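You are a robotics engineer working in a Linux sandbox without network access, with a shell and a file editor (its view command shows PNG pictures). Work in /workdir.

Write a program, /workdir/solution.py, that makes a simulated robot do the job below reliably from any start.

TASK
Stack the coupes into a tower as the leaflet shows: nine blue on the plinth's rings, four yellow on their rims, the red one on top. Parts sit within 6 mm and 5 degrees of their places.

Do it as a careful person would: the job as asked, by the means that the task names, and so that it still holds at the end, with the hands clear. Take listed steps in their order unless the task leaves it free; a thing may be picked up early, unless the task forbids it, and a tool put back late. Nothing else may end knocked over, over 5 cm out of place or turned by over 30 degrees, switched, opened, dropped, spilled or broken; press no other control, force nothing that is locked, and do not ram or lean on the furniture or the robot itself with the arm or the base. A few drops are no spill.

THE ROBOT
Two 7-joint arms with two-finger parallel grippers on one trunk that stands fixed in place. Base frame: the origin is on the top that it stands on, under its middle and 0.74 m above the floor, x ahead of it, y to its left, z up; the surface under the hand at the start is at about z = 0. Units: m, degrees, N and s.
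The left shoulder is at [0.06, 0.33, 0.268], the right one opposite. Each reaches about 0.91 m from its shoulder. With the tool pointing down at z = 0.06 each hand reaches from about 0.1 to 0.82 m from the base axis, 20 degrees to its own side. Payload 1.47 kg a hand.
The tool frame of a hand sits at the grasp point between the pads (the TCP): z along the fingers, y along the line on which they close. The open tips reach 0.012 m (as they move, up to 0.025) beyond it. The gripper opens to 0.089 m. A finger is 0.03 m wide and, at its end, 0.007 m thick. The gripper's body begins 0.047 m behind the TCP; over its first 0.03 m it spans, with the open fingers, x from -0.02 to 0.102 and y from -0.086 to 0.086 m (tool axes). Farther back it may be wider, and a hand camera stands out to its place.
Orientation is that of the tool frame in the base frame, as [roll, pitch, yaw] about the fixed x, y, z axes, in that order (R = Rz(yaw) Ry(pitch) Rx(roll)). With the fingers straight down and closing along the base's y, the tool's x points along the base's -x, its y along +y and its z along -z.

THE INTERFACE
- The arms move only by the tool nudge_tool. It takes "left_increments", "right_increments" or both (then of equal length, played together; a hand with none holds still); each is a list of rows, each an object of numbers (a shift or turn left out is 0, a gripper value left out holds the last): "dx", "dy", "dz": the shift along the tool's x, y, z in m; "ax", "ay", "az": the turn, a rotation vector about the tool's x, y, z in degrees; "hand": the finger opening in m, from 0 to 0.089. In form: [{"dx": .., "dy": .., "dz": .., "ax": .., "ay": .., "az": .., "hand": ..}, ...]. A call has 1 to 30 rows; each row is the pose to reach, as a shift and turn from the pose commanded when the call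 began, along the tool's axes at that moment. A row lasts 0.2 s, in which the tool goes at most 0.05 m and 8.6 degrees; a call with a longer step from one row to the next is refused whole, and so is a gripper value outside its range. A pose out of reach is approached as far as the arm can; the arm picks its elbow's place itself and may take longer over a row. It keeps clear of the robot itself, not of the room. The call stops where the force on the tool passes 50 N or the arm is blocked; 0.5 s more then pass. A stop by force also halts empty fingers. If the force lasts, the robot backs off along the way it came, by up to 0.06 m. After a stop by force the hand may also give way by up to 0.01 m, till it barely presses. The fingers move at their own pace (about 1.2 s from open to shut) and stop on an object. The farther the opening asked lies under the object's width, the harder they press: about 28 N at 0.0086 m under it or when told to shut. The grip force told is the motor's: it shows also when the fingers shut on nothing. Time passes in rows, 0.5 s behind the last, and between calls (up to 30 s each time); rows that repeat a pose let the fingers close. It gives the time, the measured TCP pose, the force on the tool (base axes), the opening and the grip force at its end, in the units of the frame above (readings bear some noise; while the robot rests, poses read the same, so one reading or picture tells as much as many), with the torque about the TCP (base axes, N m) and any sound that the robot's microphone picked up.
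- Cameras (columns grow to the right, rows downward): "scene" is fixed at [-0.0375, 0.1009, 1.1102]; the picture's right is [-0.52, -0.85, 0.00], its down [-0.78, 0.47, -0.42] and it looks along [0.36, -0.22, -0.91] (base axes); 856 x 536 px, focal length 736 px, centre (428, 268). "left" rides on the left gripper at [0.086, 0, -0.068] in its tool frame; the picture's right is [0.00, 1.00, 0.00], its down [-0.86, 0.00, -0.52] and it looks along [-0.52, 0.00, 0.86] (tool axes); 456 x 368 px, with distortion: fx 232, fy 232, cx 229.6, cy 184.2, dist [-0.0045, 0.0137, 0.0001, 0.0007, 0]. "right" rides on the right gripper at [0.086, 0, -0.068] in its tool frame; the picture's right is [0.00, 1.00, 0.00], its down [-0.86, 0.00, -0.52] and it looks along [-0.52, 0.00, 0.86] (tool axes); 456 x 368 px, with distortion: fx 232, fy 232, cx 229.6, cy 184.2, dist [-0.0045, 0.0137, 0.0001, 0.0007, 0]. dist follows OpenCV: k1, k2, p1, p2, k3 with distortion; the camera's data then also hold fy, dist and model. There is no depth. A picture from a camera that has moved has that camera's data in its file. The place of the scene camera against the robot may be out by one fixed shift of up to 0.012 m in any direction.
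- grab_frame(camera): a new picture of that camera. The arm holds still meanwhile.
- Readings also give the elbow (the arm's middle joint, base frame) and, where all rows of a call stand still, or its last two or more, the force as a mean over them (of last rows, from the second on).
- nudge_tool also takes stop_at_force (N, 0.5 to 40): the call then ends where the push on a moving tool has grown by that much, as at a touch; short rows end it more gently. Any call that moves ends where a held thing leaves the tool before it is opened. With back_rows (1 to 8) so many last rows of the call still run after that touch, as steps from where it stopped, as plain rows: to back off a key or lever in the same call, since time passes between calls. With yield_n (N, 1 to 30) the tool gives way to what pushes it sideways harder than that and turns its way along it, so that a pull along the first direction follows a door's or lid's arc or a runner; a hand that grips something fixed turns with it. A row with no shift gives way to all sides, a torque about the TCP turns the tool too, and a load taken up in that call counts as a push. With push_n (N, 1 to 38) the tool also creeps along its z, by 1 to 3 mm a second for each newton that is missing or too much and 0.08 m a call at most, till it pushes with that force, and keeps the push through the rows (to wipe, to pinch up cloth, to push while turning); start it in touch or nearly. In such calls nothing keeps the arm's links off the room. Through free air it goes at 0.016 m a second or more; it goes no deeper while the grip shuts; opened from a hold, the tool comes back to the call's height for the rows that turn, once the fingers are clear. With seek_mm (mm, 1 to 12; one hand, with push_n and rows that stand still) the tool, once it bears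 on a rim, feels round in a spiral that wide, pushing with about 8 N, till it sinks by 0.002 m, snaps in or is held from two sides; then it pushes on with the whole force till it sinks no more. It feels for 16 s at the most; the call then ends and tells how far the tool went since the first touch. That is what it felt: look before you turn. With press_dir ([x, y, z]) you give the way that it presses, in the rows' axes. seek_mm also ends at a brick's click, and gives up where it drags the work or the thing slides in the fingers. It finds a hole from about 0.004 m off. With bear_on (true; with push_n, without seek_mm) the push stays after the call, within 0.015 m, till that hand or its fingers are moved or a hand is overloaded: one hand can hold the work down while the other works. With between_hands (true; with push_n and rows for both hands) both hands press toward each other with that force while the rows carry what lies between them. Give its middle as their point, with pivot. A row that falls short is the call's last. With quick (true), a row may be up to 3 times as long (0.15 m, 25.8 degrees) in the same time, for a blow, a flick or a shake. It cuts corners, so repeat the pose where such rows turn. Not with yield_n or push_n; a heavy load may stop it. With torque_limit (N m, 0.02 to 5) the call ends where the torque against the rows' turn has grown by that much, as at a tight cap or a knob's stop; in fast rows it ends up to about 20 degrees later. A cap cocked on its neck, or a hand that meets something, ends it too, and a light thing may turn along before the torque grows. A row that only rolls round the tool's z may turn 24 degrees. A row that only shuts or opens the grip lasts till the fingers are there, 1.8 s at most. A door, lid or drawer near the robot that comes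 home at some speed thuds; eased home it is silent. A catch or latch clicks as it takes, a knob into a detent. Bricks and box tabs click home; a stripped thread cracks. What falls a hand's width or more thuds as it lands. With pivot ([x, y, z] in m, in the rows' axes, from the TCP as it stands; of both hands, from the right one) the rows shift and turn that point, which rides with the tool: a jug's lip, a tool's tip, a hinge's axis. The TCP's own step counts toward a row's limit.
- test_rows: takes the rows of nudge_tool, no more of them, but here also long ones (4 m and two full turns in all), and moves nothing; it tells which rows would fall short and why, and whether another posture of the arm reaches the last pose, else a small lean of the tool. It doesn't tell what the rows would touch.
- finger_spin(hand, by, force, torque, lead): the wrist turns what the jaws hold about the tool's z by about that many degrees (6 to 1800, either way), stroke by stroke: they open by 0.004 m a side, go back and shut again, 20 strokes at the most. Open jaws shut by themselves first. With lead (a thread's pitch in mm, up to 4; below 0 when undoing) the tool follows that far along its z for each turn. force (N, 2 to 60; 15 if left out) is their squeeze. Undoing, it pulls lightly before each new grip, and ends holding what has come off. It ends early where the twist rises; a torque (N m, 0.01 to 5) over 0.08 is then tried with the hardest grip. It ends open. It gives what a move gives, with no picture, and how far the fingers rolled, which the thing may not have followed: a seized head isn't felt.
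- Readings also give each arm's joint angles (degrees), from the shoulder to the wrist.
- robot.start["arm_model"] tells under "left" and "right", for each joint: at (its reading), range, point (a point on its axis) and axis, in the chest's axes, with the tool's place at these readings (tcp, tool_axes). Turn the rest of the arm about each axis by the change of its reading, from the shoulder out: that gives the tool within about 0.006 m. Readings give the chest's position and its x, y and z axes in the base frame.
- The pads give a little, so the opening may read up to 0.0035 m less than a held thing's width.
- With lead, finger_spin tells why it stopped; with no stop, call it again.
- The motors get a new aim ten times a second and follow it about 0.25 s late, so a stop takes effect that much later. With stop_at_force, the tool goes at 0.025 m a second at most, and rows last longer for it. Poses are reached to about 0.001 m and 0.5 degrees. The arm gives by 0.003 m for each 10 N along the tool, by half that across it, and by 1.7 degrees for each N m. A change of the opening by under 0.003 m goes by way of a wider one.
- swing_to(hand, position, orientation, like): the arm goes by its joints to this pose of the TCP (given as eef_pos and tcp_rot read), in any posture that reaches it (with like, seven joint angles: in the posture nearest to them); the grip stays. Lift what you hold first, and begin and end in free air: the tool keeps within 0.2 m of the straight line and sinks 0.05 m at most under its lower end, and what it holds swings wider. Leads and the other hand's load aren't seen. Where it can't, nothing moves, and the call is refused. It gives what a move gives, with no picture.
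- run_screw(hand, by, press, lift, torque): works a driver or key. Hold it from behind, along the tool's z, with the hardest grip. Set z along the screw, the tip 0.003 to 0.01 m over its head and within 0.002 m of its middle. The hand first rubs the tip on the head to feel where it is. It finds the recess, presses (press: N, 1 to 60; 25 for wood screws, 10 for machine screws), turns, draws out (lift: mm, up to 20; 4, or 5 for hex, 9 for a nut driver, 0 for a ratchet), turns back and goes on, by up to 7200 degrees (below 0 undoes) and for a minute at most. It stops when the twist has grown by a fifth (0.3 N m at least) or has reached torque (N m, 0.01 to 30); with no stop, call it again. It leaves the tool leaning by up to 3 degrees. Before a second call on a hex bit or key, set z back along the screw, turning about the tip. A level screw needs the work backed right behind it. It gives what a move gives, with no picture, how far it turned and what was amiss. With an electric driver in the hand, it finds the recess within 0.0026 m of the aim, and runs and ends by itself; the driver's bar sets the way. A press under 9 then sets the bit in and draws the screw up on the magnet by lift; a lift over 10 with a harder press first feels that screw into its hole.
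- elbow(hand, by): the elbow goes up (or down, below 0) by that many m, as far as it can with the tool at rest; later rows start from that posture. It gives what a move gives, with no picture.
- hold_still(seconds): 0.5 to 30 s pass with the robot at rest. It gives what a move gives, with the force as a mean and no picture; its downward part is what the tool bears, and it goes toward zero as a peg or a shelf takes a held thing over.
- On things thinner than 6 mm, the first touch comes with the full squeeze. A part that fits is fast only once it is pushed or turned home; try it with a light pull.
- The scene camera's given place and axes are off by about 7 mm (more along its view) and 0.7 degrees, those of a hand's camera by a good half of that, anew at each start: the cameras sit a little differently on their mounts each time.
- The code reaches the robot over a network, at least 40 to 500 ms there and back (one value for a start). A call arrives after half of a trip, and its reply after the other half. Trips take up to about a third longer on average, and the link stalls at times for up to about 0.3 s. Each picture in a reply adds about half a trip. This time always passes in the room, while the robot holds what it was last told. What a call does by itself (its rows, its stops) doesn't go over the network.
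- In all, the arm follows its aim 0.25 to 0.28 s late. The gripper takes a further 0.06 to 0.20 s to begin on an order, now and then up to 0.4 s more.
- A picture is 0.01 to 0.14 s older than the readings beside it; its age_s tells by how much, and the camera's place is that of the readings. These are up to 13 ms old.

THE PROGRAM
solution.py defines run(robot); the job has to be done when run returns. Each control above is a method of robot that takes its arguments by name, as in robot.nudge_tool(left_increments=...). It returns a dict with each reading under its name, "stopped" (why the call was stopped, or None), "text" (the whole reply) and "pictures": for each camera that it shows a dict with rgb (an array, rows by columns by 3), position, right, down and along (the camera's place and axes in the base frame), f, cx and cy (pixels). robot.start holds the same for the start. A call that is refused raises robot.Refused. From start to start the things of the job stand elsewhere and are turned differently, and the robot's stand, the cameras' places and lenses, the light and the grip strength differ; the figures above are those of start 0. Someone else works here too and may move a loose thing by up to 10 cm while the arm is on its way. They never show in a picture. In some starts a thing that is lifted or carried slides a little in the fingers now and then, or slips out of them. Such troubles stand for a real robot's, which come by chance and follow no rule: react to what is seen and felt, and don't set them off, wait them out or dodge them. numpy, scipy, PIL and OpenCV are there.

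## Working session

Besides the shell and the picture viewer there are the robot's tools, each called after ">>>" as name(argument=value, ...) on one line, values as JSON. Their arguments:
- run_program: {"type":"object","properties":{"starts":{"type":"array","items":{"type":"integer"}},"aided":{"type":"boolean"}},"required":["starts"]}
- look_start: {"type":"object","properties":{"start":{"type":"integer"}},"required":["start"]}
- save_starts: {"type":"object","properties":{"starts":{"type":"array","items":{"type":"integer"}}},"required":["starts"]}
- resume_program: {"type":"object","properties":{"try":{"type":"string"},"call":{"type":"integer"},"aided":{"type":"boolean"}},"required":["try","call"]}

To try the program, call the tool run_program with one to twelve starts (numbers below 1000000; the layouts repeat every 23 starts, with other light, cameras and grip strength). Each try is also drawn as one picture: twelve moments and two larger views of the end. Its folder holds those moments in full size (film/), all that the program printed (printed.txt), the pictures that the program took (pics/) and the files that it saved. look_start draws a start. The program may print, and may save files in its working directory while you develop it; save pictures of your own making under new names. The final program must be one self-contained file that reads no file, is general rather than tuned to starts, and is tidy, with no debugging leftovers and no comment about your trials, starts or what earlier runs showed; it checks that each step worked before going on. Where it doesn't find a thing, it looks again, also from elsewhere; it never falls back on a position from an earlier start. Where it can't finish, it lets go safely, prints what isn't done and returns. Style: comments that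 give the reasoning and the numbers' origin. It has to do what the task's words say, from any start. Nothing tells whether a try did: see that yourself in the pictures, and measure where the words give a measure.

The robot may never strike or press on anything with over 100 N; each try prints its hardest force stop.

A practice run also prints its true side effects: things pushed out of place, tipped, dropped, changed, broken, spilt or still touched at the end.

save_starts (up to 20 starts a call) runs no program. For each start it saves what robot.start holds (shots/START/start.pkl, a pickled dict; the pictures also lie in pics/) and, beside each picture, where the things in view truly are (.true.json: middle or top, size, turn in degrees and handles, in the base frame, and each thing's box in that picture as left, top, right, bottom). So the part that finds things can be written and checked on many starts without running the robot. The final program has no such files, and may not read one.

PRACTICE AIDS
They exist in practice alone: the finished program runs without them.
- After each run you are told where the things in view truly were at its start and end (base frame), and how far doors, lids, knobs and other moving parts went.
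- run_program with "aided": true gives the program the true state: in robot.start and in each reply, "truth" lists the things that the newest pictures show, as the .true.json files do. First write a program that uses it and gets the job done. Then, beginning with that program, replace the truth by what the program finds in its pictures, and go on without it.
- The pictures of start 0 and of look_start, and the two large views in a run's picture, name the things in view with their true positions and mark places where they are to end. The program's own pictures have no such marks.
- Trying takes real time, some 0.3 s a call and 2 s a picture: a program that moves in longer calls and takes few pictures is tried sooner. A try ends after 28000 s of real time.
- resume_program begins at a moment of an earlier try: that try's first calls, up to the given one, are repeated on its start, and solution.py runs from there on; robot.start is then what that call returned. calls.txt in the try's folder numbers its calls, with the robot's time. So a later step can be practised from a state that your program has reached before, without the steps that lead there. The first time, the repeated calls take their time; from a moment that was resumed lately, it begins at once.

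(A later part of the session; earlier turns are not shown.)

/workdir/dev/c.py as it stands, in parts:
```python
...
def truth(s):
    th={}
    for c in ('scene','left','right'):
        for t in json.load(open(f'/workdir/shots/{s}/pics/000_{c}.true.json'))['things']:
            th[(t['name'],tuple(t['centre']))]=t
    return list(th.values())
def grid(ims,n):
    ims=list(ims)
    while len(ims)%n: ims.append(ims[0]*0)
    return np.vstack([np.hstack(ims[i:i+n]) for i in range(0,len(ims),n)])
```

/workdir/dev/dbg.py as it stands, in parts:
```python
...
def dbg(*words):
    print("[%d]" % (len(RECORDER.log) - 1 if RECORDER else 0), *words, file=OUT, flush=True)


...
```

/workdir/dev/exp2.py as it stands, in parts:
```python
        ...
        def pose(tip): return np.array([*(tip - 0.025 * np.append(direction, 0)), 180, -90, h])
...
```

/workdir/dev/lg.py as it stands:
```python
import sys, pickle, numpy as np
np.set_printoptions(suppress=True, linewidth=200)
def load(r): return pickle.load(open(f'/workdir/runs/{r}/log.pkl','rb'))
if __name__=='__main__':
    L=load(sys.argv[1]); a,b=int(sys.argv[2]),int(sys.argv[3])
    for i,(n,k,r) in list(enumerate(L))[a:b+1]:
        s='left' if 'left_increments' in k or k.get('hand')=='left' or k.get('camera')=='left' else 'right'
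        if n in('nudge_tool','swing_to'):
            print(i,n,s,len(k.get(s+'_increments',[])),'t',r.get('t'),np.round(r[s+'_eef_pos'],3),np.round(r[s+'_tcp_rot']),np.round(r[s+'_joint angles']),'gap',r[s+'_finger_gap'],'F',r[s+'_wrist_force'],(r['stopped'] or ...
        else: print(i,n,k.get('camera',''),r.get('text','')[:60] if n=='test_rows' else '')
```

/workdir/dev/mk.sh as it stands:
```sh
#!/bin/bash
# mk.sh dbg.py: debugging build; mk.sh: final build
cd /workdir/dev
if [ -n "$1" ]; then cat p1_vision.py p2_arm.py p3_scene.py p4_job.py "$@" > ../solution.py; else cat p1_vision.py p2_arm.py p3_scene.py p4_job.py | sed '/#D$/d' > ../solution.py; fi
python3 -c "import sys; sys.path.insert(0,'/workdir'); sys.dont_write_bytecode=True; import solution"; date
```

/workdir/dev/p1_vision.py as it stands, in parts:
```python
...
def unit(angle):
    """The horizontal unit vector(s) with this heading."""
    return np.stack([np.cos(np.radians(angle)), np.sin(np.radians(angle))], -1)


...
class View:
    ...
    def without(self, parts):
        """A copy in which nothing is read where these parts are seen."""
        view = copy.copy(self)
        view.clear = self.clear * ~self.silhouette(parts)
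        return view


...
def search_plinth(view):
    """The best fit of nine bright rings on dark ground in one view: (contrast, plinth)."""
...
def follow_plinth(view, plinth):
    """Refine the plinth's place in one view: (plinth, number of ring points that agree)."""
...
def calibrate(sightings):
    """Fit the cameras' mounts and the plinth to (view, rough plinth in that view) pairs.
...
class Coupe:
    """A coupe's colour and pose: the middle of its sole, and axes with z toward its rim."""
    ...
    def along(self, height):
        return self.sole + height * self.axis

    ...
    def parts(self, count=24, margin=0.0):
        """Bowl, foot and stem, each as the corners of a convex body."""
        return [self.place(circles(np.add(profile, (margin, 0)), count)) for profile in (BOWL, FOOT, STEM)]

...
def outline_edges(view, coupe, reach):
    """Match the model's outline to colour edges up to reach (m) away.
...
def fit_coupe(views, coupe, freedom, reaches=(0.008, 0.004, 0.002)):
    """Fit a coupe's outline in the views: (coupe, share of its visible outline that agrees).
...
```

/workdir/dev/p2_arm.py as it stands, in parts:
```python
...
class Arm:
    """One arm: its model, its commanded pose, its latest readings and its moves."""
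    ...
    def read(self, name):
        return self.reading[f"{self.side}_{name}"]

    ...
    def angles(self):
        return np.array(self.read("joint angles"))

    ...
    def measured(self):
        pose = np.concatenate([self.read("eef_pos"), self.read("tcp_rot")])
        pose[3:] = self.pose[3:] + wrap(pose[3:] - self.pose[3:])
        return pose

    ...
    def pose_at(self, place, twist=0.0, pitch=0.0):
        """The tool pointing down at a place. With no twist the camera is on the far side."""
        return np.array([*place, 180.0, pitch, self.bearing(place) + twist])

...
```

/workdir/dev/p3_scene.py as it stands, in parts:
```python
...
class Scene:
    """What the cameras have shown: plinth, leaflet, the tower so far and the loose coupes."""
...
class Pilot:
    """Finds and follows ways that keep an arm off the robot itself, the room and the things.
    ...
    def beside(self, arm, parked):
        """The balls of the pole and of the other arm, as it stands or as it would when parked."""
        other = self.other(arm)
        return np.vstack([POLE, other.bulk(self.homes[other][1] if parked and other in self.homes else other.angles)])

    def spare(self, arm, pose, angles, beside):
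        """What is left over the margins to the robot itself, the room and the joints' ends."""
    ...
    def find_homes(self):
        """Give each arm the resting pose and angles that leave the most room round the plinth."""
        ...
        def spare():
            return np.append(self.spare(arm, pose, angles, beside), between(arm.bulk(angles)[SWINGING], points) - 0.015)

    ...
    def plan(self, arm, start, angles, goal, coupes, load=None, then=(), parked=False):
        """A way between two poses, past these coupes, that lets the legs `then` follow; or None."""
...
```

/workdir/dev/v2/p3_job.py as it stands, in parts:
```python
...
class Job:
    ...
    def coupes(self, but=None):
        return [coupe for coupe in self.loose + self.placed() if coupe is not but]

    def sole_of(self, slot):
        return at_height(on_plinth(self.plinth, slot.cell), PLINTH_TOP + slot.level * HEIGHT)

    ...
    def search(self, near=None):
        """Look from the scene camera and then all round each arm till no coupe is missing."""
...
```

```bash
cd /workdir/dev; python3 lg.py 014_start115 46 64; sed -n 26,40p ../runs/014_start115/printed.txt | cut -c1-200; python3 - <<'E'
import lg, numpy as np
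L=lg.load('014_start115')
print(L[52][1]['right_increments'][-1], len(L[52][1]['right_increments']))
for i in (42,52,54):
    print(i,[(t['name'],t['centre']) for t in L[i][2]['truth'] if np.hypot(t['centre'][0]-0.2,t['centre'][1]+0.11)<0.2])
# all guarded descents: stops and forces
import glob,os
for r in sorted(glob.glob('/workdir/runs/014*')):
    L=lg.load(os.path.basename(r)); n=0;s=0
    for i,(nm,k,rep) in enumerate(L):
        if nm=='nudge_tool' and k.get('stop_at_force'):
            side='left' if 'left_increments' in k else 'right'
            n+=1
            if rep['stopped'] and k['stop_at_force']>2: print(os.path.basename(r),i,k['stop_at_force'],len(k[side+'_increments']),rep['stopped'][:75],rep[side+'_eef_pos'],rep[side+'_wrist_force'])
E
```

```text
46 nudge_tool right 17 t 74.0 [ 0.078 -0.197  0.07 ] [-180.   20.  112.] [112. -43. -26. 177. -25.  66.  -1.] gap 0.07 F [-0.2, -0.7, 0.1] 
47 nudge_tool right 1 t 75.5 [ 0.078 -0.197  0.07 ] [-180.   20.  112.] [112. -43. -26. 177. -25.  66.  -1.] gap 0.0556 F [0.1, 0.5, 0.0] 
48 test_rows  every row is in reach
49 nudge_tool right 19 t 80.1 [ 0.238 -0.1    0.186] [-180.   20.   13.] [ 88. -25. -40. 142.  -3.  73.  41.] gap 0.0556 F [0.0, 0.6, -0.2] 
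50 swing_to right 0 t 81.4 [ 0.239 -0.101  0.187] [180.  20.  12.] [ 63. -19. -18. 141.   6.  74.  32.] gap 0.0556 F [0.0, 0.3, -0.1] 
51 swing_to right 0 t 82.7 [ 0.238 -0.101  0.186] [180.  20.  13.] [ 44. -19.  -0. 142.  10.  74.  27.] gap 0.0556 F [-0.2, 1.2, -0.2] 
52 nudge_tool right 22 t 88.1 [ 0.206 -0.108  0.096] [-180.   20.   13.] [ 46. -14.   2. 154.  14.  57.  26.] gap 0.0556 F [-0.1, 0.2, 1.1] stopped in row 22 (right hand): the force on the tool changed by as mu
53 nudge_tool right 2 t 89.2 [ 0.207 -0.109  0.111] [-180.   20.   13.] [ 46. -16.   2. 153.  14.  60.  26.] gap 0.0556 F [0.6, 0.0, -0.7] 
54 grab_frame right 
55 test_rows  every row is in reach
56 nudge_tool right 10 t 92.5 [ 0.357 -0.217  0.187] [-179.   21.   42.] [ 36. -10. -10. 133.  -7.  78. -13.] gap 0.0551 F [0.5, 0.7, -0.3] 
57 nudge_tool right 20 t 97.1 [ 0.332 -0.237  0.105] [-179.   21.   42.] [ 34.  -7. -11. 145.  -8.  62. -13.] gap 0.0551 F [0.2, -0.1, 0.3] 
58 grab_frame right 
59 nudge_tool right 4 t 98.7 [ 0.32  -0.249  0.089] [180.  19.  42.] [ 33. -10. -11. 151. -10.  57. -13.] gap 0.0551 F [0.1, -0.4, -0.5] 
60 nudge_tool right 2 t 99.8 [ 0.318 -0.252  0.085] [-180.   19.   42.] [ 33. -10. -12. 152. -10.  56. -13.] gap 0.0551 F [0.4, 0.7, 0.0] 
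61 nudge_tool right 11 t 101.6 [ 0.318 -0.252  0.082] [-180.   19.   42.] [ 33.  -9. -12. 152. -10.  56. -13.] gap 0.0551 F [-0.9, 0.0, 0.7] stopped in row 6 (right hand): the force on the tool changed by as muc
62 grab_frame right 
63 nudge_tool right 4 t 103.3 [ 0.316 -0.251  0.087] [-180.   19.   42.] [ 33. -11. -11. 152. -10.  57. -14.] gap 0.0551 F [0.5, 0.0, -0.7] 
64 nudge_tool right 1 t 104.1 [ 0.316 -0.251  0.086] [-180.   19.   42.] [ 33. -10. -11. 152. -10.  56. -14.] gap 0.0551 F [0.9, 0.5, -0.7] 
 [[0.2 0.9 0.9 0.9 0.9 0.9 0.9 0.9 0.9 0.3 0.9 0.9 0.9 0.2]
 [0.6 0.9 0.9 0.9 0.9 0.9 0.9 0.9 0.9 0.2 0.9 0.9 0.9 0.2]]
[42]   gone yellow [ 0.113 -0.11   0.   ]
[42]   new blue [ 0.08  -0.202  0.   ] right 0.94
[47] pick right blue [ 0.0801 -0.2024  0.    ] moved [ 1.2 -3.4  0. ] 0.94 gap 0.0556 28.0 twist 29 pitch 20.0 swivels [None, None, -25] [None, None, 0]
[52] TROUBLE the coupe met something on its way down: stopped in row 22 (right hand): the force on the tool changed by as much as was asked; the commanded pose now lies on the row's line, as far along
[54]   held [1.2 0.9 1.4] tilt 1.3 0.86 gap 0.0556
[58]   held [-0.8  0.4  0.2] tilt 1.9 0.87 gap 0.0551
[58]   plinth 82 [ 0.3 -0.7 -0.1]
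[61]   down True [ 0.3 -0.7  1.3] stopped in row 6 (right hand): the force on the to
[62]   held [ 0.9 -0.1  1.7] tilt 0.6 0.85 gap 0.0551
[65]   down True [-0.1  0.9  2.3] stopped in row 7 (right hand): the force on the to
[66]   held [-0.4 -0.5  1.9] tilt 0.3 0.83 gap 0.0551
[69]   down True [-0.6 -0.7  1.7] stopped in row 6 (right hand): the force on the to
[72] blue at [-1.0, -1.0]: off by [-2.  -1.4 -0. ] mm 0.89 right 113.0 [ 0.3137 -0.2532  0.012 ]
{'dx': -0.0002458483044394114, 'dy': 0.00022709054783782266, 'dz': 0.09762133932966947, 'ax': 0.012797542783786888, 'ay': -0.08160098314258896, 'az': 0.01761157101202701} 22
42 [('slate plinth', [0.379, -0.195, 0.006]), ('blue coupe', [0.247, 0.039, 0.039]), ('blue coupe', [0.081, -0.202, 0.039]), ('yellow coupe', [0.16, -0.071, 0.039]), ('red coupe', [0.209, -0.226, 0.039])]
52 [('slate plinth', [0.379, -0.195, 0.006]), ('blue coupe', [0.247, 0.039, 0.039]), ('blue coupe', [0.201, -0.11, 0.065]), ('yellow coupe', [0.16, -0.071, 0.039]), ('red coupe', [0.209, -0.226, 0.039])]
54 [('slate plinth', [0.379, -0.195, 0.006]), ('blue coupe', [0.247, 0.039, 0.039]), ('blue coupe', [0.202, -0.11, 0.08]), ('yellow coupe', [0.16, -0.071, 0.039]), ('red coupe', [0.209, -0.226, 0.039])]
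014_start115 52 3 22 stopped in row 22 (right hand): the force on the tool changed by as much as [0.2065, -0.1085, 0.096] [-0.1, 0.2, 1.1]
014_start120 38 3 1 stopped in row 1 (right hand): the force on the tool changed by as much as  [0.1455, -0.0466, 0.0796] [0.4, 0.9, 1.0]
014_start120 240 3 2 stopped in row 2 (left hand): the force on the tool changed by as much as w [0.2222, 0.0778, 0.0848] [-0.8, 1.4, 0.8]
014_start126 178 3 18 stopped in row 1 (right hand): the held thing left the tool; the commanded  [0.3145, -0.1665, 0.1867] [0.5, 0.5, -0.5]
014_start128 64 3 18 stopped in row 7 (right hand): the held thing left the tool; the commanded  [0.186, -0.0361, 0.1644] [0.2, -0.2, -0.1]
014_start128 142 4 27 stopped in row 27 (right hand): the force on the tool changed by as much as [0.3464, 0.0131, 0.0345] [-1.7, -0.4, 1.3]
014_start128 154 4 29 stopped in row 29 (right hand): the force on the tool changed by as much as [0.3532, 0.0094, 0.0355] [-0.4, -0.6, 1.3]
```

```bash
cd /workdir/dev; python3 - <<'E'
import lg, numpy as np, glob, os
for r in sorted(glob.glob('/workdir/runs/014*')):
    L=lg.load(os.path.basename(r)); seen={}
    # first-seen positions of table coupes that were not at the start
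    known=[]
    for i,(nm,k,rep) in enumerate(L):
        for t in rep.get('truth',[]) or []:
            if t['name'].endswith('coupe') and abs(t['centre'][2]-0.039)<0.002 or 'plinth' in t['name'] or t['name']=='leaflet':
                if not any(n==t['name'] and np.linalg.norm(np.subtract(c,t['centre']))<0.006 for n,c,_ in known):
                    known.append((t['name'],t['centre'],i))
    print(os.path.basename(r),[(n[:3],c[:2],i) for n,c,i in known if i>0])
E
grep -n "gone" ../runs/014*/printed.txt | cut -c1-120
```

```text
014_start115 [('yel', [0.16, -0.071], 39), ('yel', [0.231, -0.532], 88), ('blu', [0.441, 0.13], 282)]
014_start116 [('blu', [0.439, -0.231], 52), ('blu', [0.319, -0.35], 284)]
014_start120 [('blu', [0.141, -0.049], 37), ('red', [0.231, 0.522], 74), ('yel', [0.26, -0.17], 382)]
014_start121 [('yel', [0.322, -0.291], 44)]
014_start123 [('yel', [0.19, -0.366], 7), ('blu', [0.293, -0.387], 34), ('blu', [0.292, -0.473], 48), ('blu', [0.32, 0.309], 70), ('yel', [0.29, -0.439], 341)]
014_start126 [('blu', [0.118, -0.229], 14), ('blu', [0.409, -0.35], 65), ('blu', [0.2, 0.009], 89), ('yel', [0.379, 0.252], 243), ('yel', [0.44, 0.162], 260), ('blu', [0.259, 0.041], 307), ('blu', [0.411, 0.041], 405)]
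014_start127 [('blu', [0.103, -0.477], 12)]
014_start128 [('blu', [0.21, -0.394], 9), ('blu', [0.378, -0.532], 48), ('blu', [0.245, -0.018], 64), ('yel', [0.35, 0.191], 111)]
014_start133 [('blu', [0.068, 0.194], 9), ('blu', [0.17, 0.1], 57), ('blu', [0.32, -0.379], 80), ('blu', [0.32, -0.29], 95), ('red', [0.277, 0.252], 399)]
014_start134 []
014_start135 [('blu', [0.171, -0.11], 39)]
014_start136 [('blu', [0.261, 0.039], 52), ('blu', [0.322, 0.16], 72), ('red', [0.41, -0.23], 294)]
../runs/014_start115/printed.txt:28:[42]   gone yellow [ 0.113 -0.11   0.   ]
../runs/014_start123/printed.txt:56:[104]   gone blue [ 0.341 -0.399  0.   ]
../runs/014_start136/printed.txt:28:[41]   gone blue [ 0.066 -0.445  0.   ]
```

```bash
cd /workdir/dev; for n in 115 116 120 121 123 135 136 133; do echo == $n; grep  "None: off\|TROUBLE\|gone\|hint" ../runs/014_start$n/printed.txt | cut -c1-130; done; python3 lg.py 014_start115 30 42 | cut -c1-150;  python3 lg.py 014_start123 28 36 | cut -c1-150
```

```text
== 115
[42]   gone yellow [ 0.113 -0.11   0.   ]
[52] TROUBLE the coupe met something on its way down: stopped in row 22 (right hand): the force on the tool changed by as much as 
[91] None: off by [ 0.7 -0.2  0. ] mm 0.86 right 142.0 [ 0.23 -0.53  0.  ]
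[285] None: off by [-0.2  0.2  0. ] mm 0.95 left 418.8 [0.44 0.13 0.  ]
== 116
[30]   hint [ 0.164 -0.498] ['blue']
[55] None: off by [-0.8 -0.6  0. ] mm 0.83 right 96.4 [ 0.44 -0.23  0.  ]
[237] TROUBLE the right hand has no way to the coupe [  0.263  -0.09    0.131 180.3    -1.02   40.   ]
[239] TROUBLE the right hand has no way to the coupe [  0.262  -0.09    0.191 180.3    -1.013  40.   ]
[287] None: off by [-1.1 -1.2  0. ] mm 0.9 right 458.6 [ 0.32 -0.35  0.  ]
== 120
[38] TROUBLE the coupe did not touch down where it should [  0.146  -0.047   0.08  179.8    20.9    29.1  ]
[77] None: off by [0.1 1.2 0. ] mm 0.95 left 124.5 [0.23 0.52 0.  ]
[385] None: off by [-0.1 -0.1  0. ] mm 0.93 right 546.5 [ 0.26 -0.17  0.  ]
== 121
[47] None: off by [ 1.3 -0.7  0. ] mm 0.95 right 91.3 [ 0.32 -0.29  0.  ]
== 123
[51] None: off by [ 1.5 -2.6  0. ] mm 1.0 right 84.8 [ 0.29 -0.47  0.  ]
[73] None: off by [0.2 0.2 0. ] mm 0.96 left 125.8 [0.32 0.31 0.  ]
[104]   gone blue [ 0.341 -0.399  0.   ]
[344] None: off by [-0.4  0.5  0. ] mm 0.81 right 549.6 [ 0.29 -0.44  0.  ]
== 135
[42] None: off by [ 0.1 -0.4  0. ] mm 0.96 right 70.3 [ 0.17 -0.11  0.  ]
== 136
[41]   gone blue [ 0.066 -0.445  0.   ]
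[55] None: off by [ 0.4 -0.8  0. ] mm 0.84 right 98.7 [0.26 0.04 0.  ]
[75] None: off by [ 2.2 -0.1  0. ] mm 0.86 right 139.2 [0.32 0.16 0.  ]
[297] None: off by [-0.1 -0.   0. ] mm 0.89 right 502.4 [ 0.41 -0.23  0.  ]
== 133
[25]   hint [ 0.116 -0.176] ['blue', 'yellow']
[33]   hint [-0.019  0.001] ['blue']
[60] None: off by [-0.7 -0.1  0. ] mm 0.92 left 91.2 [0.17 0.1  0.  ]
[83] None: off by [-0.2 -0.1  0. ] mm 0.94 right 125.9 [ 0.32 -0.38  0.  ]
[98] None: off by [ 0.1 -0.7  0. ] mm 0.94 right 150.1 [ 0.32 -0.29  0.  ]
[400] TROUBLE no red coupe is at [0.195 0.265 0.   ] [  0.2     0.265   0.135 179.96    0.02    2.248]
[402] TROUBLE the left hand has no way to the coupe [  0.372   0.51    0.36  179.984  -0.076  30.03 ]
[404] TROUBLE the left hand has no way to the coupe [  0.372   0.51    0.36  179.99   -0.157  30.091]
[406] TROUBLE the left hand has no way to the coupe [  0.372   0.51    0.36  179.993  -0.208  30.13 ]
[408] TROUBLE the left hand has no way to the coupe [  0.372   0.51    0.36  179.996  -0.241  30.155]
30 swing_to right 0 t 48.5 [ 0.447 -0.164  0.22 ] [180.   0. -77.] [ 21.  -9.   2. 128.   0.  61. 100.] gap 0.07 F [0.9, -0.5, -0.4] 
31 grab_frame right 
32 grab_frame scene 
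33 test_rows  every row is in reach
34 nudge_tool right 13 t 54.7 [ 0.381 -0.615  0.34 ] [-180.    0.  -42.] [  3. -13. -40. 108.  -8.  82.   7.] gap 0.07 F [-0.2, 0.8, 0.5] 
35 swing_to right 0 t 56.0 [ 0.381 -0.614  0.34 ] [180.  -0. -42.] [-19. -11. -20. 109.  -4.  81.   3.] gap 0.07 F [0.6, 0.2, -0.5] 
36 swing_to right 0 t 57.2 [ 0.38  -0.614  0.34 ] [180.  -0. -42.] [-37. -10.  -4. 109.  -1.  80.   1.] gap 0.07 F [-0.2, 0.6, 0.3] 
37 grab_frame right 
38 test_rows  every row is in reach
39 nudge_tool right 23 t 64.7 [ 0.068 -0.169  0.14 ] [180.  20. 112.] [ 52. -56.  43. 165.  23.  82. -44.] gap 0.07 F [-0.4, 0.0, 0.0] 
40 swing_to right 0 t 65.9 [ 0.067 -0.17   0.139] [-180.   20.  112.] [ 74. -46.  22. 166.   8.  76. -28.] gap 0.07 F [0.2, 0.7, -0.3] 
41 swing_to right 0 t 67.1 [ 0.068 -0.17   0.139] [-180.   20.  112.] [ 93. -43.   2. 166.  -5.  76. -15.] gap 0.07 F [-0.4, 0.2, -0.1] 
42 grab_frame right 
28 grab_frame right 
29 test_rows  every row is in reach
30 nudge_tool right 14 t 49.3 [ 0.268 -0.072  0.22 ] [180.   0. 151.] [ 92. -34. -36. 143. -21.  67. -81.] gap 0.07 F [-0.3, 0.4, 0.2] 
31 grab_frame right 
32 grab_frame scene 
33 test_rows  every row is in reach
34 nudge_tool right 16 t 59.0 [ 0.166 -0.497  0.138] [180. -20.  82.] [  -2.  -74.  -63.  159.  -40.   88. -104.] gap 0.07 F [0.1, -0.9, 0.1] 
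35 swing_to right 0 t 60.5 [ 0.168 -0.497  0.139] [-180.  -20.   82.] [ -36.  -41.  -33.  162.   -9.   70. -136.] gap 0.07 F [-0.2, 0.2, -0.8] 
36 swing_to right 0 t 62.0 [ 0.168 -0.497  0.139] [180. -20.  82.] [ -65.  -35.   -3.  162.    9.   70. -153.] gap 0.07 F [0.8, -0.2, -0.2] 
```

```bash
cd /workdir/dev; awk -F'[][]' '$2>=28 && $2<=60' ../runs/014_start120/printed.txt | cut -c1-210; python3 lg.py 014_start120 29 44 | cut -c1-190; python3 - <<'E'
import lg, numpy as np
L=lg.load('014_start120')
for i in range(30,42):
    print(i,[(t['name'],t['centre'],t.get('tilt')) for t in L[i][2].get('truth',[]) if np.hypot(t['centre'][0]-0.14,t['centre'][1]+0.07)<0.13])
E
awk -F'[][]' '$2>=232 && $2<=250' ../runs/014_start120/printed.txt | cut -c1-210
```

```text
[28]   new blue [ 0.111 -0.146  0.   ] right 1.0
[30] pick right blue [ 0.1114 -0.1464  0.    ] moved [0.1 0.1 0. ] 1.0 gap 0.0551 21.8 twist -29 pitch 20.0 swivels [None, None, None] [None, None, 0]
[36]   held [0.8 0.3 0.7] tilt 1.0 0.85 gap 0.0551
[36]   plinth 0 [0. 0. 0.]
[38]   down True [ 0.6  0.1 10.2] stopped in row 1 (right hand): the force on the to
[38] TROUBLE the coupe did not touch down where it should [  0.146  -0.047   0.08  179.8    20.9    29.1  ]
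[40]   held [-0.4  0.2 -9.9] tilt 0.5 0.92 gap 0.0543
[44]   held [ 0.8 -0.7  0.2] tilt 1.1 0.85 gap 0.0543
[44]   plinth 87 [-0.3  0.1  0. ]
[47]   down True [ 0.6 -0.   0.8] stopped in row 7 (right hand): the force on the to
[48]   held [ 0.1 -0.   0.9] tilt 0.6 0.88 gap 0.0543
[51] blue at [-1.0, 1.0]: off by [-0.   0.3 -0. ] mm 0.92 right 86.5 [0.1323 0.1902 0.012 ]
29 nudge_tool right 17 t 55.5 [ 0.115 -0.143  0.071] [-180.   20.   44.] [ 25. -30.  45. 165.  31.  62.  -2.] gap 0.0701 F [-0.8, -0.1, 0.0] 
30 nudge_tool right 1 t 56.9 [ 0.115 -0.143  0.071] [-180.   20.   44.] [ 25. -30.  45. 165.  31.  62.  -2.] gap 0.0551 F [0.4, 0.2, 1.5] 
31 test_rows  every row is in reach
32 nudge_tool right 9 t 59.4 [ 0.175 -0.03   0.186] [-180.   20.   29.] [ 13. -18.  46. 135.  22.  77.  18.] gap 0.0551 F [-0.6, 0.2, -0.3] 
33 swing_to right 0 t 60.7 [ 0.175 -0.03   0.186] [-180.   20.   29.] [ 38. -14.  23. 136.  16.  75.  23.] gap 0.0551 F [-0.5, 0.1, -0.9] 
34 swing_to right 0 t 62.0 [ 0.175 -0.031  0.186] [-180.   20.   29.] [ 59. -13.   2. 136.  12.  74.  27.] gap 0.0551 F [-0.4, 0.2, -0.7] 
35 nudge_tool right 22 t 67.0 [ 0.145 -0.048  0.096] [-180.   20.   29.] [ 60.  -8.   5. 149.  15.  57.  26.] gap 0.0551 F [-0.8, -0.1, 0.1] 
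36 grab_frame right 
37 nudge_tool right 3 t 68.5 [ 0.145 -0.047  0.08 ] [180.  21.  29.] [ 60.  -5.   5. 148.  15.  55.  25.] gap 0.0543 F [-1.1, -0.6, 3.9] 
38 nudge_tool right 1 t 69.5 [ 0.146 -0.047  0.08 ] [180.  21.  29.] [ 60.  -5.   6. 148.  15.  55.  25.] gap 0.0543 F [0.4, 0.9, 1.0] stopped in row 1 (right hand): the force on the tool ch
39 nudge_tool right 2 t 70.5 [ 0.144 -0.047  0.094] [180.  21.  29.] [ 60.  -7.   6. 148.  15.  58.  26.] gap 0.0543 F [-0.2, 0.1, -0.4] 
40 grab_frame right 
41 test_rows  every row is in reach
42 nudge_tool right 16 t 74.9 [0.177 0.159 0.186] [-180.   22.  -34.] [ 59.   6.  10. 120.  26.  52.  87.] gap 0.0543 F [0.7, 0.8, -0.8] 
43 nudge_tool right 17 t 78.9 [0.154 0.175 0.116] [-180.   22.  -34.] [ 61.  14.  13. 123.  28.  40.  86.] gap 0.0543 F [-0.9, 0.2, 0.5] 
44 grab_frame right 
30 [('blue coupe', [0.112, -0.146, 0.039], 0)]
31 [('blue coupe', [0.112, -0.146, 0.039], 0)]
32 [('blue coupe', [0.171, -0.032, 0.154], 0)]
33 [('blue coupe', [0.171, -0.033, 0.155], 0)]
34 [('blue coupe', [0.171, -0.033, 0.155], 0)]
35 [('blue coupe', [0.141, -0.05, 0.064], 0)]
36 [('blue coupe', [0.141, -0.05, 0.064], 0)]
37 [('blue coupe', [0.141, -0.049, 0.039], 0)]
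38 [('blue coupe', [0.141, -0.049, 0.039], 0)]
39 [('blue coupe', [0.14, -0.05, 0.054], 0)]
40 [('blue coupe', [0.14, -0.05, 0.054], 0)]
41 [('blue coupe', [0.14, -0.05, 0.054], 0)]
[232] pick left blue [0.4487 0.2149 0.    ] moved [-1.6  0.4  0. ] 0.91 gap 0.0551 21.6 twist 0 pitch 0.0 swivels [None, None, None] [None, None, 0]
[238]   held [ 2.3 -2.   4.6] tilt 2.6 0.84 gap 0.0551
[238]   plinth 40 [ 0.1 -0.2 -0.1]
[240]   down True [ 0.7 -0.3  5.6] stopped in row 2 (left hand): the force on the too
[241]   held [-1.3  0.5  3.8] tilt 2.7 0.95 gap 0.0551
[244]   down True [-0.3  0.1  2.8] stopped in row 4 (left hand): the force on the too
[245]   held [-0.1  0.4  2.4] tilt 0.6 0.95 gap 0.0551
[248]   down True [ 0.6 -0.1  2.8] stopped in row 5 (left hand): the force on the too
```

```bash
cd /workdir/dev; cat > state.py <<'E'
"""Rebuild arms, scene and pilot at a call of a logged run, from the truth."""
import sys, types, re, os
sys.dont_write_bytecode = True
sys.path.insert(0, '/workdir')
import numpy as np, lg, solution as S
def state(run, call, plinth=None):
    L = lg.load(run); rob = types.SimpleNamespace(start=L[0][2]); arms = [S.Arm(rob, s) for s in ('left', 'right')]
    for n, k, r in L[1:call + 1]:
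        if 'left_eef_pos' in r:
            for a in arms:
                a.reading = r; a.pose = a.pose_at(a.read('eef_pos'), a.outward * a.angles[6]); a.pose = a.measured()
    txt = open(f'/workdir/runs/{run}/' + ('dbg.txt' if os.path.exists(f'/workdir/runs/{run}/dbg.txt') else 'printed.txt')).read()
    m = re.search(r'plinth at \[(.*?)\].*leaflet at \[(.*?)\]', txt)
    sc = object.__new__(S.Scene); sc.plinth, sc.leaflet = (np.array(g.split(), float) for g in m.groups()); sc.arms = arms
    m = re.search(r'middle (\S+)', txt); sc.middle, sc.doubt = float(m.group(1)) if m else sc.plinth[1], 0
    sc.slots = []; sc.loose = []
    for n, k, r in L[:call + 1][::-1][:1] + [x for x in L[:call + 1][::-1] if x[0] == 'grab_frame'][:3]:
        for t in r.get('truth') or []:
            if t['name'].endswith('coupe') and not any(np.linalg.norm(c.along(0.039) - t['centre']) < 0.03 for c in sc.loose):
                sc.loose.append(S.Coupe(t['name'].split()[0], np.subtract(t['centre'], (0, 0, 0.039))))
    pilot = S.Pilot(arms, sc); pilot.find_homes()
    return arms, sc, pilot
E
./mk.sh dbg.py; cat > /tmp/t133.py <<'E'
import sys; sys.path.insert(0,'/workdir/dev')
from state import *
S.OUT=None
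arms,sc,pi=state('014_start133',400)
for a in arms: print(a.side,a.pose.round(3),a.angles)
print(sc.plinth,[(c.colour,c.sole.round(2)) for c in sc.loose])
a=arms[1]
print(pi.spare(a,a.pose,a.angles,pi.beside(a,False)))
w=pi.plan(a,a.pose,a.angles,pi.homes[a][0],sc.coupes()); print(w and 'ok',pi.why)
E
python3 /tmp/t133.py; grep -n "no way\|  no " ../runs/014_start133/printed.txt | tail -12 | cut -c1-200;  grep -n "no way\|  no " ../runs/014_start116/printed.txt | tail -12 | cut -c1-200; python3 lg.py 014_start116 225 246 | cut -c1-150
```

```text
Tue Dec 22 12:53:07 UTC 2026
[0] home left [  0.34   0.56   0.36 180.     0.    40.  ] [ 43.82 -51.26 -50.   114.2  -37.57 101.58  38.34]
[0] home right [  0.36  -0.38   0.36 180.     0.   -10.  ] [ -9.99 -34.1    0.   125.92   0.    88.18   0.01]
left [  0.372   0.51    0.36  180.     -0.3    30.2  ] [ 49.2 -47.7 -49.2 115.  -34.7  98.6  35.4]
right [  0.2     0.265   0.134 179.8     0.1     2.4  ] [-65.6 -44.7 127.5  86.1  37.1  67.9  53.2]
[ 0.3714  0.0884 -7.0899] [('blue', array([0.38, 0.15, 0.01])), ('blue', array([0.31, 0.1 , 0.01])), ('blue', array([0.37, 0.09, 0.01])), ('blue', array([0.42, 0.02, 0.01])), ('blue', array([0.36, 0.03, 0.01])), ('blue', array([0.43, 0.08, 0.01])), ('blue', array([0.3 , 0.03, 0.01])), ('blue', array([0.44, 0.14, 0.01])), ('blue', array([0.32, 0.16, 0.01])), ('yellow', array([0.4 , 0.05, 0.09])), ('yellow', array([0.4 , 0.12, 0.09])), ('yellow', array([0.34, 0.06, 0.09])), ('yellow', array([0.34, 0.12, 0.09])), ('red', array([0.28, 0.25, 0.  ])), ('red', array([0.19, 0.26, 0.  ]))]
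[0.01413388 0.1589967  0.087     ]
ok (array([-0.072,  0.17 ,  0.098,  0.152]), array([  0.2 ,   0.26,   0.14, 179.8 ,   0.1 ,   2.4 ]))
167:[404]    no way right [  0.34  -0.43   0.36 180.     0.   -20.  ] [-0.023  0.151  0.096  0.292] [  0.2    0.26   0.34 179.94   0.05   2.3 ]
168:[404]    no way right [  0.34  -0.43   0.36 180.     0.   -20.  ] [-0.023  0.151  0.096  0.292] [  0.2    0.26   0.34 179.94   0.05   2.3 ]
169:[404]    no way left [  0.28   0.26   0.14 180.     0.    70.23] [-0.024  0.111  0.12   0.201] [  0.37   0.51   0.36 179.99  -0.16  30.09]
170:[404] TROUBLE the left hand has no way to the coupe [  0.372   0.51    0.36  179.99   -0.157  30.091]
171:[406]    no way right [  0.34  -0.43   0.36 180.     0.   -20.  ] [-0.023  0.151  0.096  0.292] [  0.2    0.26   0.34 179.94   0.05   2.3 ]
172:[406]    no way right [  0.34  -0.43   0.36 180.     0.   -20.  ] [-0.023  0.151  0.096  0.292] [  0.2    0.26   0.34 179.94   0.05   2.3 ]
173:[406]    no way left [  0.28   0.26   0.14 180.     0.   100.23] [-0.024  0.111  0.119  0.201] [  0.37   0.51   0.36 179.99  -0.21  30.13]
174:[406] TROUBLE the left hand has no way to the coupe [  0.372   0.51    0.36  179.993  -0.208  30.13 ]
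175:[408]    no way right [  0.34  -0.43   0.36 180.     0.   -20.  ] [-0.023  0.151  0.096  0.292] [  0.2    0.26   0.34 179.94   0.05   2.3 ]
176:[408]    no way right [  0.34  -0.43   0.36 180.     0.   -20.  ] [-0.023  0.151  0.096  0.292] [  0.2    0.26   0.34 179.94   0.05   2.3 ]
177:[408]    no way left [  0.28   0.25   0.14 180.     0.   -94.77] [-0.024  0.111  0.119  0.201] [  0.37   0.51   0.36 180.    -0.24  30.16]
178:[408] TROUBLE the left hand has no way to the coupe [  0.372   0.51    0.36  179.996  -0.241  30.155]
29:[36]   no carry right [ 0.154 -0.488  0.   ] -15 20 -> [ 0.44 -0.23  0.  ] -89 [ 0.047 -0.03   0.042  0.152] [  0.2   -0.64   0.34 180.    20.   -82.37]
30:[36]   no carry right [ 0.154 -0.488  0.   ] -15 20 -> [ 0.44 -0.23  0.  ] -134 [ 0.047 -0.026  0.042  0.152] [  0.19  -0.64   0.34 180.    20.   -85.64]
105:[237]    no way right [  0.15   0.18   0.14 180.     0.    64.82] [-0.008  0.171  0.154  0.155] [  0.15   0.18   0.27 180.     0.    64.82]
106:[237] TROUBLE the right hand has no way to the coupe [  0.263  -0.09    0.131 180.3    -1.02   40.   ]
107:[239]    no way right [  0.16   0.18   0.14 180.     0.    34.82] [-0.005  0.198  0.154  0.154] [  0.16   0.18   0.27 180.     0.    34.82]
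108:[239] TROUBLE the right hand has no way to the coupe [  0.262  -0.09    0.191 180.3    -1.013  40.   ]
119:[270]   no fetch left [ 0.253 -0.358  0.   ] 0 0 -> [ 0.322 -0.097  0.012] 98 reach [  0.34  -0.3    0.29 179.99   0.01 -66.01]
120:[270]   no fetch left [ 0.253 -0.358  0.   ] 30 0 -> [ 0.322 -0.097  0.012] 98 [-0.003  0.091  0.104  0.214] [  0.42   0.07   0.29 179.97   0.03 -25.11]
121:[270]   no fetch left [ 0.253 -0.358  0.   ] 60 0 -> [ 0.322 -0.097  0.012] 98 [-0.007  0.089  0.099  0.211] [  0.42   0.07   0.29 179.97   0.03 -14.77]
122:[270]   no carry left [ 0.253 -0.358  0.   ] 90 0 -> [ 0.322 -0.097  0.012] 98 reach [  0.26  -0.36   0.16 180.     0.    15.65]
225 nudge_tool right 2 t 366.6 [ 0.266 -0.086  0.087] [-180.    2.   40.] [ 27. -14.  24. 156.  10.  39.   2.] gap 0.0559 F [-0.8, 0.1, 0.0] 
226 nudge_tool right 12 t 368.1 [ 0.266 -0.086  0.086] [-180.    2.   40.] [ 27. -14.  24. 156.  10.  39.   2.] gap 0.0559 F [0.5, 0.1, 0.0] stopped i
227 grab_frame right 
228 nudge_tool right 5 t 370.3 [ 0.262 -0.088  0.09 ] [180.  -1.  40.] [ 28. -17.  24. 159.  11.  37.   2.] gap 0.0559 F [-0.1, 0.8, 0.3] 
229 nudge_tool right 1 t 371.3 [ 0.262 -0.089  0.088] [180.  -1.  40.] [ 28. -17.  24. 159.  11.  36.   2.] gap 0.0559 F [0.3, 0.2, 0.2] 
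230 nudge_tool right 12 t 373.3 [ 0.262 -0.089  0.086] [180.  -1.  40.] [ 28. -17.  24. 160.  11.  36.   2.] gap 0.0559 F [-0.4, -1.2, 0.0] stopped in
231 grab_frame right 
232 nudge_tool right 4 t 375.3 [ 0.262 -0.089  0.089] [-180.   -1.   40.] [ 28. -18.  23. 160.  12.  36.   1.] gap 0.0559 F [1.5, -0.1, 0.5] 
233 nudge_tool right 1 t 376.4 [ 0.263 -0.09   0.087] [-180.   -1.   40.] [ 28. -17.  23. 160.  12.  36.   1.] gap 0.0559 F [-0.2, -0.7, 0.5] 
234 nudge_tool right 11 t 378.1 [ 0.263 -0.089  0.086] [-180.   -1.   40.] [ 28. -17.  24. 160.  12.  35.   1.] gap 0.0559 F [-0.2, -0.2, 0.2] stopped
235 nudge_tool right 1 t 379.4 [ 0.263 -0.089  0.086] [-180.   -1.   40.] [ 28. -17.  24. 160.  12.  35.   1.] gap 0.0696 F [0.2, 0.3, 0.4] 
236 nudge_tool right 4 t 381.1 [ 0.262 -0.088  0.131] [-180.   -1.   40.] [ 29. -24.  22. 157.  13.  46.   0.] gap 0.0696 F [0.0, 1.0, -1.1] 
237 grab_frame right 
238 nudge_tool right 1 t 382.9 [ 0.262 -0.088  0.131] [-180.   -1.   40.] [ 29. -24.  22. 157.  13.  46.   0.] gap 0.0696 F [-1.0, -0.6, 0.5] 
239 nudge_tool right 5 t 384.6 [ 0.263 -0.091  0.192] [-180.   -1.   40.] [ 29. -32.  19. 151.  12.  59.  -0.] gap 0.0696 F [0.7, -0.2, 0.8] 
240 nudge_tool right 1 t 386.1 [ 0.263 -0.091  0.192] [-180.   -1.   40.] [ 29. -31.  19. 151.  12.  59.  -0.] gap 0.0696 F [-0.6, 0.1, 0.6] 
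241 nudge_tool right 5 t 387.9 [ 0.262 -0.091  0.253] [-180.   -1.   40.] [ 29. -35.  17. 143.  11.  70.  -0.] gap 0.0696 F [-0.3, -0.5, -0.2] 
242 test_rows  every row is in reach
243 nudge_tool right 9 t 390.9 [0.157 0.18  0.145] [180.   0.   5.] [ 40.  19.  43. 112. -16.  54.  86.] gap 0.0696 F [0.5, 0.0, -0.9] 
244 swing_to right 0 t 392.5 [0.157 0.178 0.143] [180.   0.   5.] [ 59.  16.  22. 113.  -7.  53.  79.] gap 0.0696 F [-0.9, 0.3, 0.0] 
245 swing_to right 0 t 393.9 [0.157 0.178 0.143] [180.   0.   5.] [ 79.  14.   0. 113.   0.  52.  74.] gap 0.0696 F [-0.6, 0.2, 0.2] 
246 test_rows  every row is in reach
```

```bash
cd /workdir/dev; ls ../runs/014_start115/pics | tail -6; python3 - <<'E'
import cv2, glob, numpy as np, c as C
ims=[]
for n in (115,116,120,121,123,126):
    f=sorted(glob.glob(f'/workdir/runs/014_start{n}/pics/*.png'))[-2:]
    ims+= [cv2.imread(x) for x in f]
print([i.shape for i in ims])
cv2.imwrite('/tmp/z.png',C.grid(ims,4))
E
```

```text
469_left.json
469_left.png
473_left.json
473_left.png
476_left.json
476_left.png
[(368, 456, 3), (368, 456, 3), (368, 456, 3), (368, 456, 3), (368, 456, 3), (368, 456, 3), (368, 456, 3), (368, 456, 3), (368, 456, 3), (368, 456, 3), (368, 456, 3), (368, 456, 3)]
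```

View /tmp/z.png

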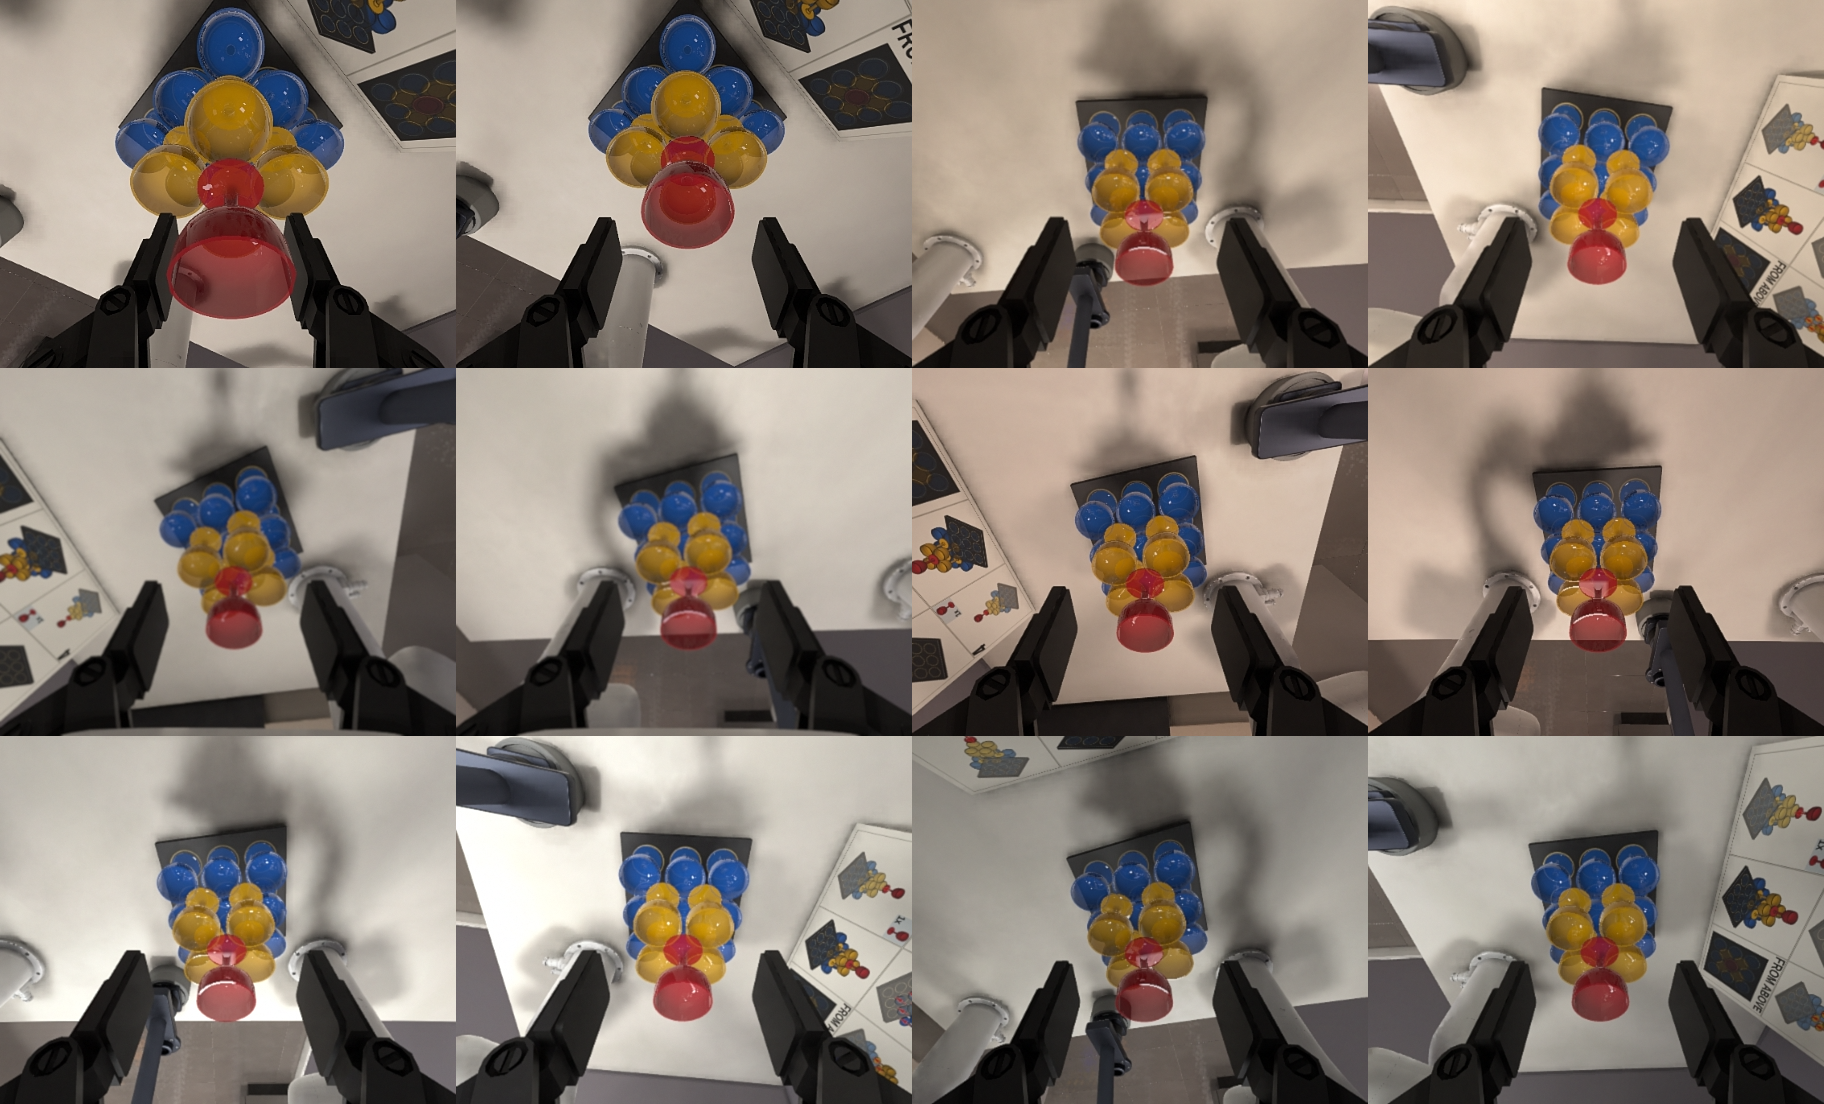

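```bash
cd /workdir/dev; cat > views.py <<'E'
"""Calibrated views of a logged run: [(call, view, reading, truth)]."""
import sys, types, glob, os
sys.dont_write_bytecode = True
sys.path.insert(0, '/workdir')
import numpy as np, cv2, lg, solution as S
S.OUT = None
def rgb(run, i, cam): return cv2.imread(f'/workdir/runs/{run}/pics/{i:03d}_{cam}.png')[..., ::-1].copy()
class Run:
    def __init__(self, run):
        self.run, self.L = run, lg.load(run); L = self.L
        st = dict(L[0][2]); st['pictures'] = {c: dict(p, rgb=rgb(run, 0, c)) for c, p in st['pictures'].items()}
        rob = types.SimpleNamespace(start=st); self.arms = [S.Arm(rob, s) for s in ('left', 'right')]
        self.scene = S.Scene(rob, self.arms); self.calls = [i for i, x in enumerate(L) if x[0] == 'grab_frame']
        sight = []
        for i in [i for i in self.calls if L[i][1]['camera'] != 'scene'][:7]:
            v = self.view(i); c, rough = S.search_plinth(v)
            if c > 0.15:
                rough, n = S.follow_plinth(v, rough)
                if n > 60: sight.append((v, rough))
        for v in [self.scene.first_views[0]] + [self.view(i) for i in self.calls[:10] if L[i][1]['camera'] == 'scene'][:1]:
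            c, rough = S.search_plinth(v)
            if c > 0.2: sight.append((v, S.follow_plinth(v, rough)[0]))
        self.scene.plinth, m, self.err = S.calibrate(sight); self.scene.mounts.update(m)
    def at(self, i):
        r = next(x[2] for x in self.L[:i + 1][::-1] if 'left_eef_pos' in x[2])
        for a in self.arms:
            a.reading = r; a.pose = a.pose_at(a.read('eef_pos'), a.outward * a.angles[6]); a.pose = a.measured()
    def view(self, i):
        self.at(i); cam = self.L[i][1]['camera']
        return self.scene.view({a.side: a for a in self.arms}.get(cam), {cam: dict(self.L[i][2]['pictures'][cam], rgb=rgb(self.run, i, cam))})
    def truth(self, i): return [t for t in self.L[i][2].get('truth') or [] if t['name'].endswith('coupe')]
E
cat > /tmp/t_insp.py <<'E'
import sys; sys.path.insert(0,'/workdir/dev')
from views import *
rng=np.random.default_rng(0)
for n in sys.argv[1:]:
    R=Run('014_start'+n); sc=R.scene; V=[R.view(i) for i in R.calls[-2:]]
    T=[t for i in R.calls for t in R.truth(i)][::-1]
    for s in sc.slots:
        t=next(t for t in T if np.linalg.norm(np.subtract(t['centre'],sc.sole_of(s)+(0,0,0.039)))<0.006)
        s.coupe=S.Coupe(s.colour,np.append(t['centre'][:2],sc.sole_of(s)[2]))
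    out=[]
    for s in sc.slots:
        c=s.coupe
        def masked(v):
            d=lambda k: np.linalg.norm(k.along(0.05)-v.position)
            return v.without([p for o in sc.coupes(but=c) if o.colour==c.colour or d(o)<d(c) for p in o.parts()])
        W=[masked(v) for v in V]
        shown=sum(S.outline_edges(w,c,0.004)[4] for w in W)
        f,sh=S.fit_coupe(W,c,S.STANDING)
        g=S.Coupe(c.colour,c.sole+np.append(0.007*S.unit(rng.uniform(0,360)),0)); f2,sh2=S.fit_coupe(W,g,S.STANDING)
        out.append('%s%d:%.2f %.1f|%.2f %.1f'%(s.colour[0],shown,sh,np.linalg.norm(f.sole-c.sole)*1000,sh2,np.linalg.norm(f2.sole-c.sole)*1000))
    print(n,' '.join(out))
E
python3 /tmp/t_insp.py 116 120 121 & python3 /tmp/t_insp.py 123 126 135; wait
```

```text
[ WARN:0@0.795] global loadsave.cpp:275 findDecoder imread_('/workdir/runs/014_start123/pics/007_left.png'): can't open/read file: check file path/integrity
Traceback (most recent call last):
  File "/tmp/t_insp.py", line 5, in <module>
    R=Run('014_start'+n); sc=R.scene; V=[R.view(i) for i in R.calls[-2:]]
  File "/workdir/dev/views.py", line 16, in __init__
    v = self.view(i); c, rough = S.search_plinth(v)
  File "/workdir/dev/views.py", line 30, in view
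    return self.scene.view({a.side: a for a in self.arms}.get(cam), {cam: dict(self.L[i][2]['pictures'][cam], rgb=rgb(self.run, i, cam))})
                                                                                                                  ~~~^^^^^^^^^^^^^^^^^^
  File "/workdir/dev/views.py", line 7, in rgb
    def rgb(run, i, cam): return cv2.imread(f'/workdir/runs/{run}/pics/{i:03d}_{cam}.png')[..., ::-1].copy()
                                 ~~~~~~~~~~~~~~~~~~~~~~~~~~~~~~~~~~~~~~~~~~~~~~~~~~~~~~~~~^^^^^^^^^^^
TypeError: 'NoneType' object is not subscriptable
[ WARN:0@0.811] global loadsave.cpp:275 findDecoder imread_('/workdir/runs/014_start116/pics/007_left.png'): can't open/read file: check file path/integrity
Traceback (most recent call last):
  File "/tmp/t_insp.py", line 5, in <module>
    R=Run('014_start'+n); sc=R.scene; V=[R.view(i) for i in R.calls[-2:]]
  File "/workdir/dev/views.py", line 16, in __init__
    v = self.view(i); c, rough = S.search_plinth(v)
  File "/workdir/dev/views.py", line 30, in view
    return self.scene.view({a.side: a for a in self.arms}.get(cam), {cam: dict(self.L[i][2]['pictures'][cam], rgb=rgb(self.run, i, cam))})
                                                                                                                  ~~~^^^^^^^^^^^^^^^^^^
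  File "/workdir/dev/views.py", line 7, in rgb
    def rgb(run, i, cam): return cv2.imread(f'/workdir/runs/{run}/pics/{i:03d}_{cam}.png')[..., ::-1].copy()
                                 ~~~~~~~~~~~~~~~~~~~~~~~~~~~~~~~~~~~~~~~~~~~~~~~~~~~~~~~~~^^^^^^^^^^^
TypeError: 'NoneType' object is not subscriptable
```

```bash
cd /workdir; ls runs/014_start123/pics | head -20 | tr '\n' ' '; head -14 runs/014_start123/calls.txt | cut -c1-100; python3 dev/lg.py 014_start123 1 14 | cut -c1-60; df -h /workdir | tail -1; du -sh runs
```

```text
000_left.json 000_left.png 000_right.json 000_right.png 000_scene.json 000_scene.png 009_left.json 009_left.png 012_left.json 012_left.png 016_left.json 016_left.png 030_right.json 030_right.png 034_right.json 034_right.png 037_right.json 037_right.png 038_scene.json 038_scene.png 1 1.9 s test_rows
2 6.8 s nudge_tool
3 8.2 s swing_to
4 10.0 s swing_to
5 10.2 s test_rows
6 12.9 s nudge_tool
7 13.1 s grab_frame
8 13.7 s test_rows
9 17.2 s nudge_tool
10 17.4 s grab_frame
11 17.9 s test_rows
12 21.4 s nudge_tool
13 21.6 s grab_frame
14 23.4 s swing_to
1 test_rows  every row is in reach
2 nudge_tool right 21 t 6.8 [ 0.291 -0.606  0.359] [-180.   
3 swing_to right 0 t 8.2 [ 0.291 -0.606  0.36 ] [-180.    0.
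4 swing_to right 0 t 10.0 [ 0.291 -0.606  0.359] [180.   0. 
5 test_rows  every row is in reach
6 nudge_tool left 10 t 12.9 [ 0.27  -0.191  0.22 ] [ 180.   
7 grab_frame left 
8 test_rows  every row is in reach
9 nudge_tool left 14 t 17.2 [ 0.209 -0.094  0.219] [-180.   
10 grab_frame left 
11 test_rows  every row is in reach
12 nudge_tool left 14 t 21.4 [ 0.246 -0.198  0.22 ] [-180.  
13 grab_frame left 
14 swing_to left 0 t 23.4 [ 0.246 -0.198  0.22 ] [-180.    0
/dev/vda        252G  2.0G   80G   3% /
302M	runs
```

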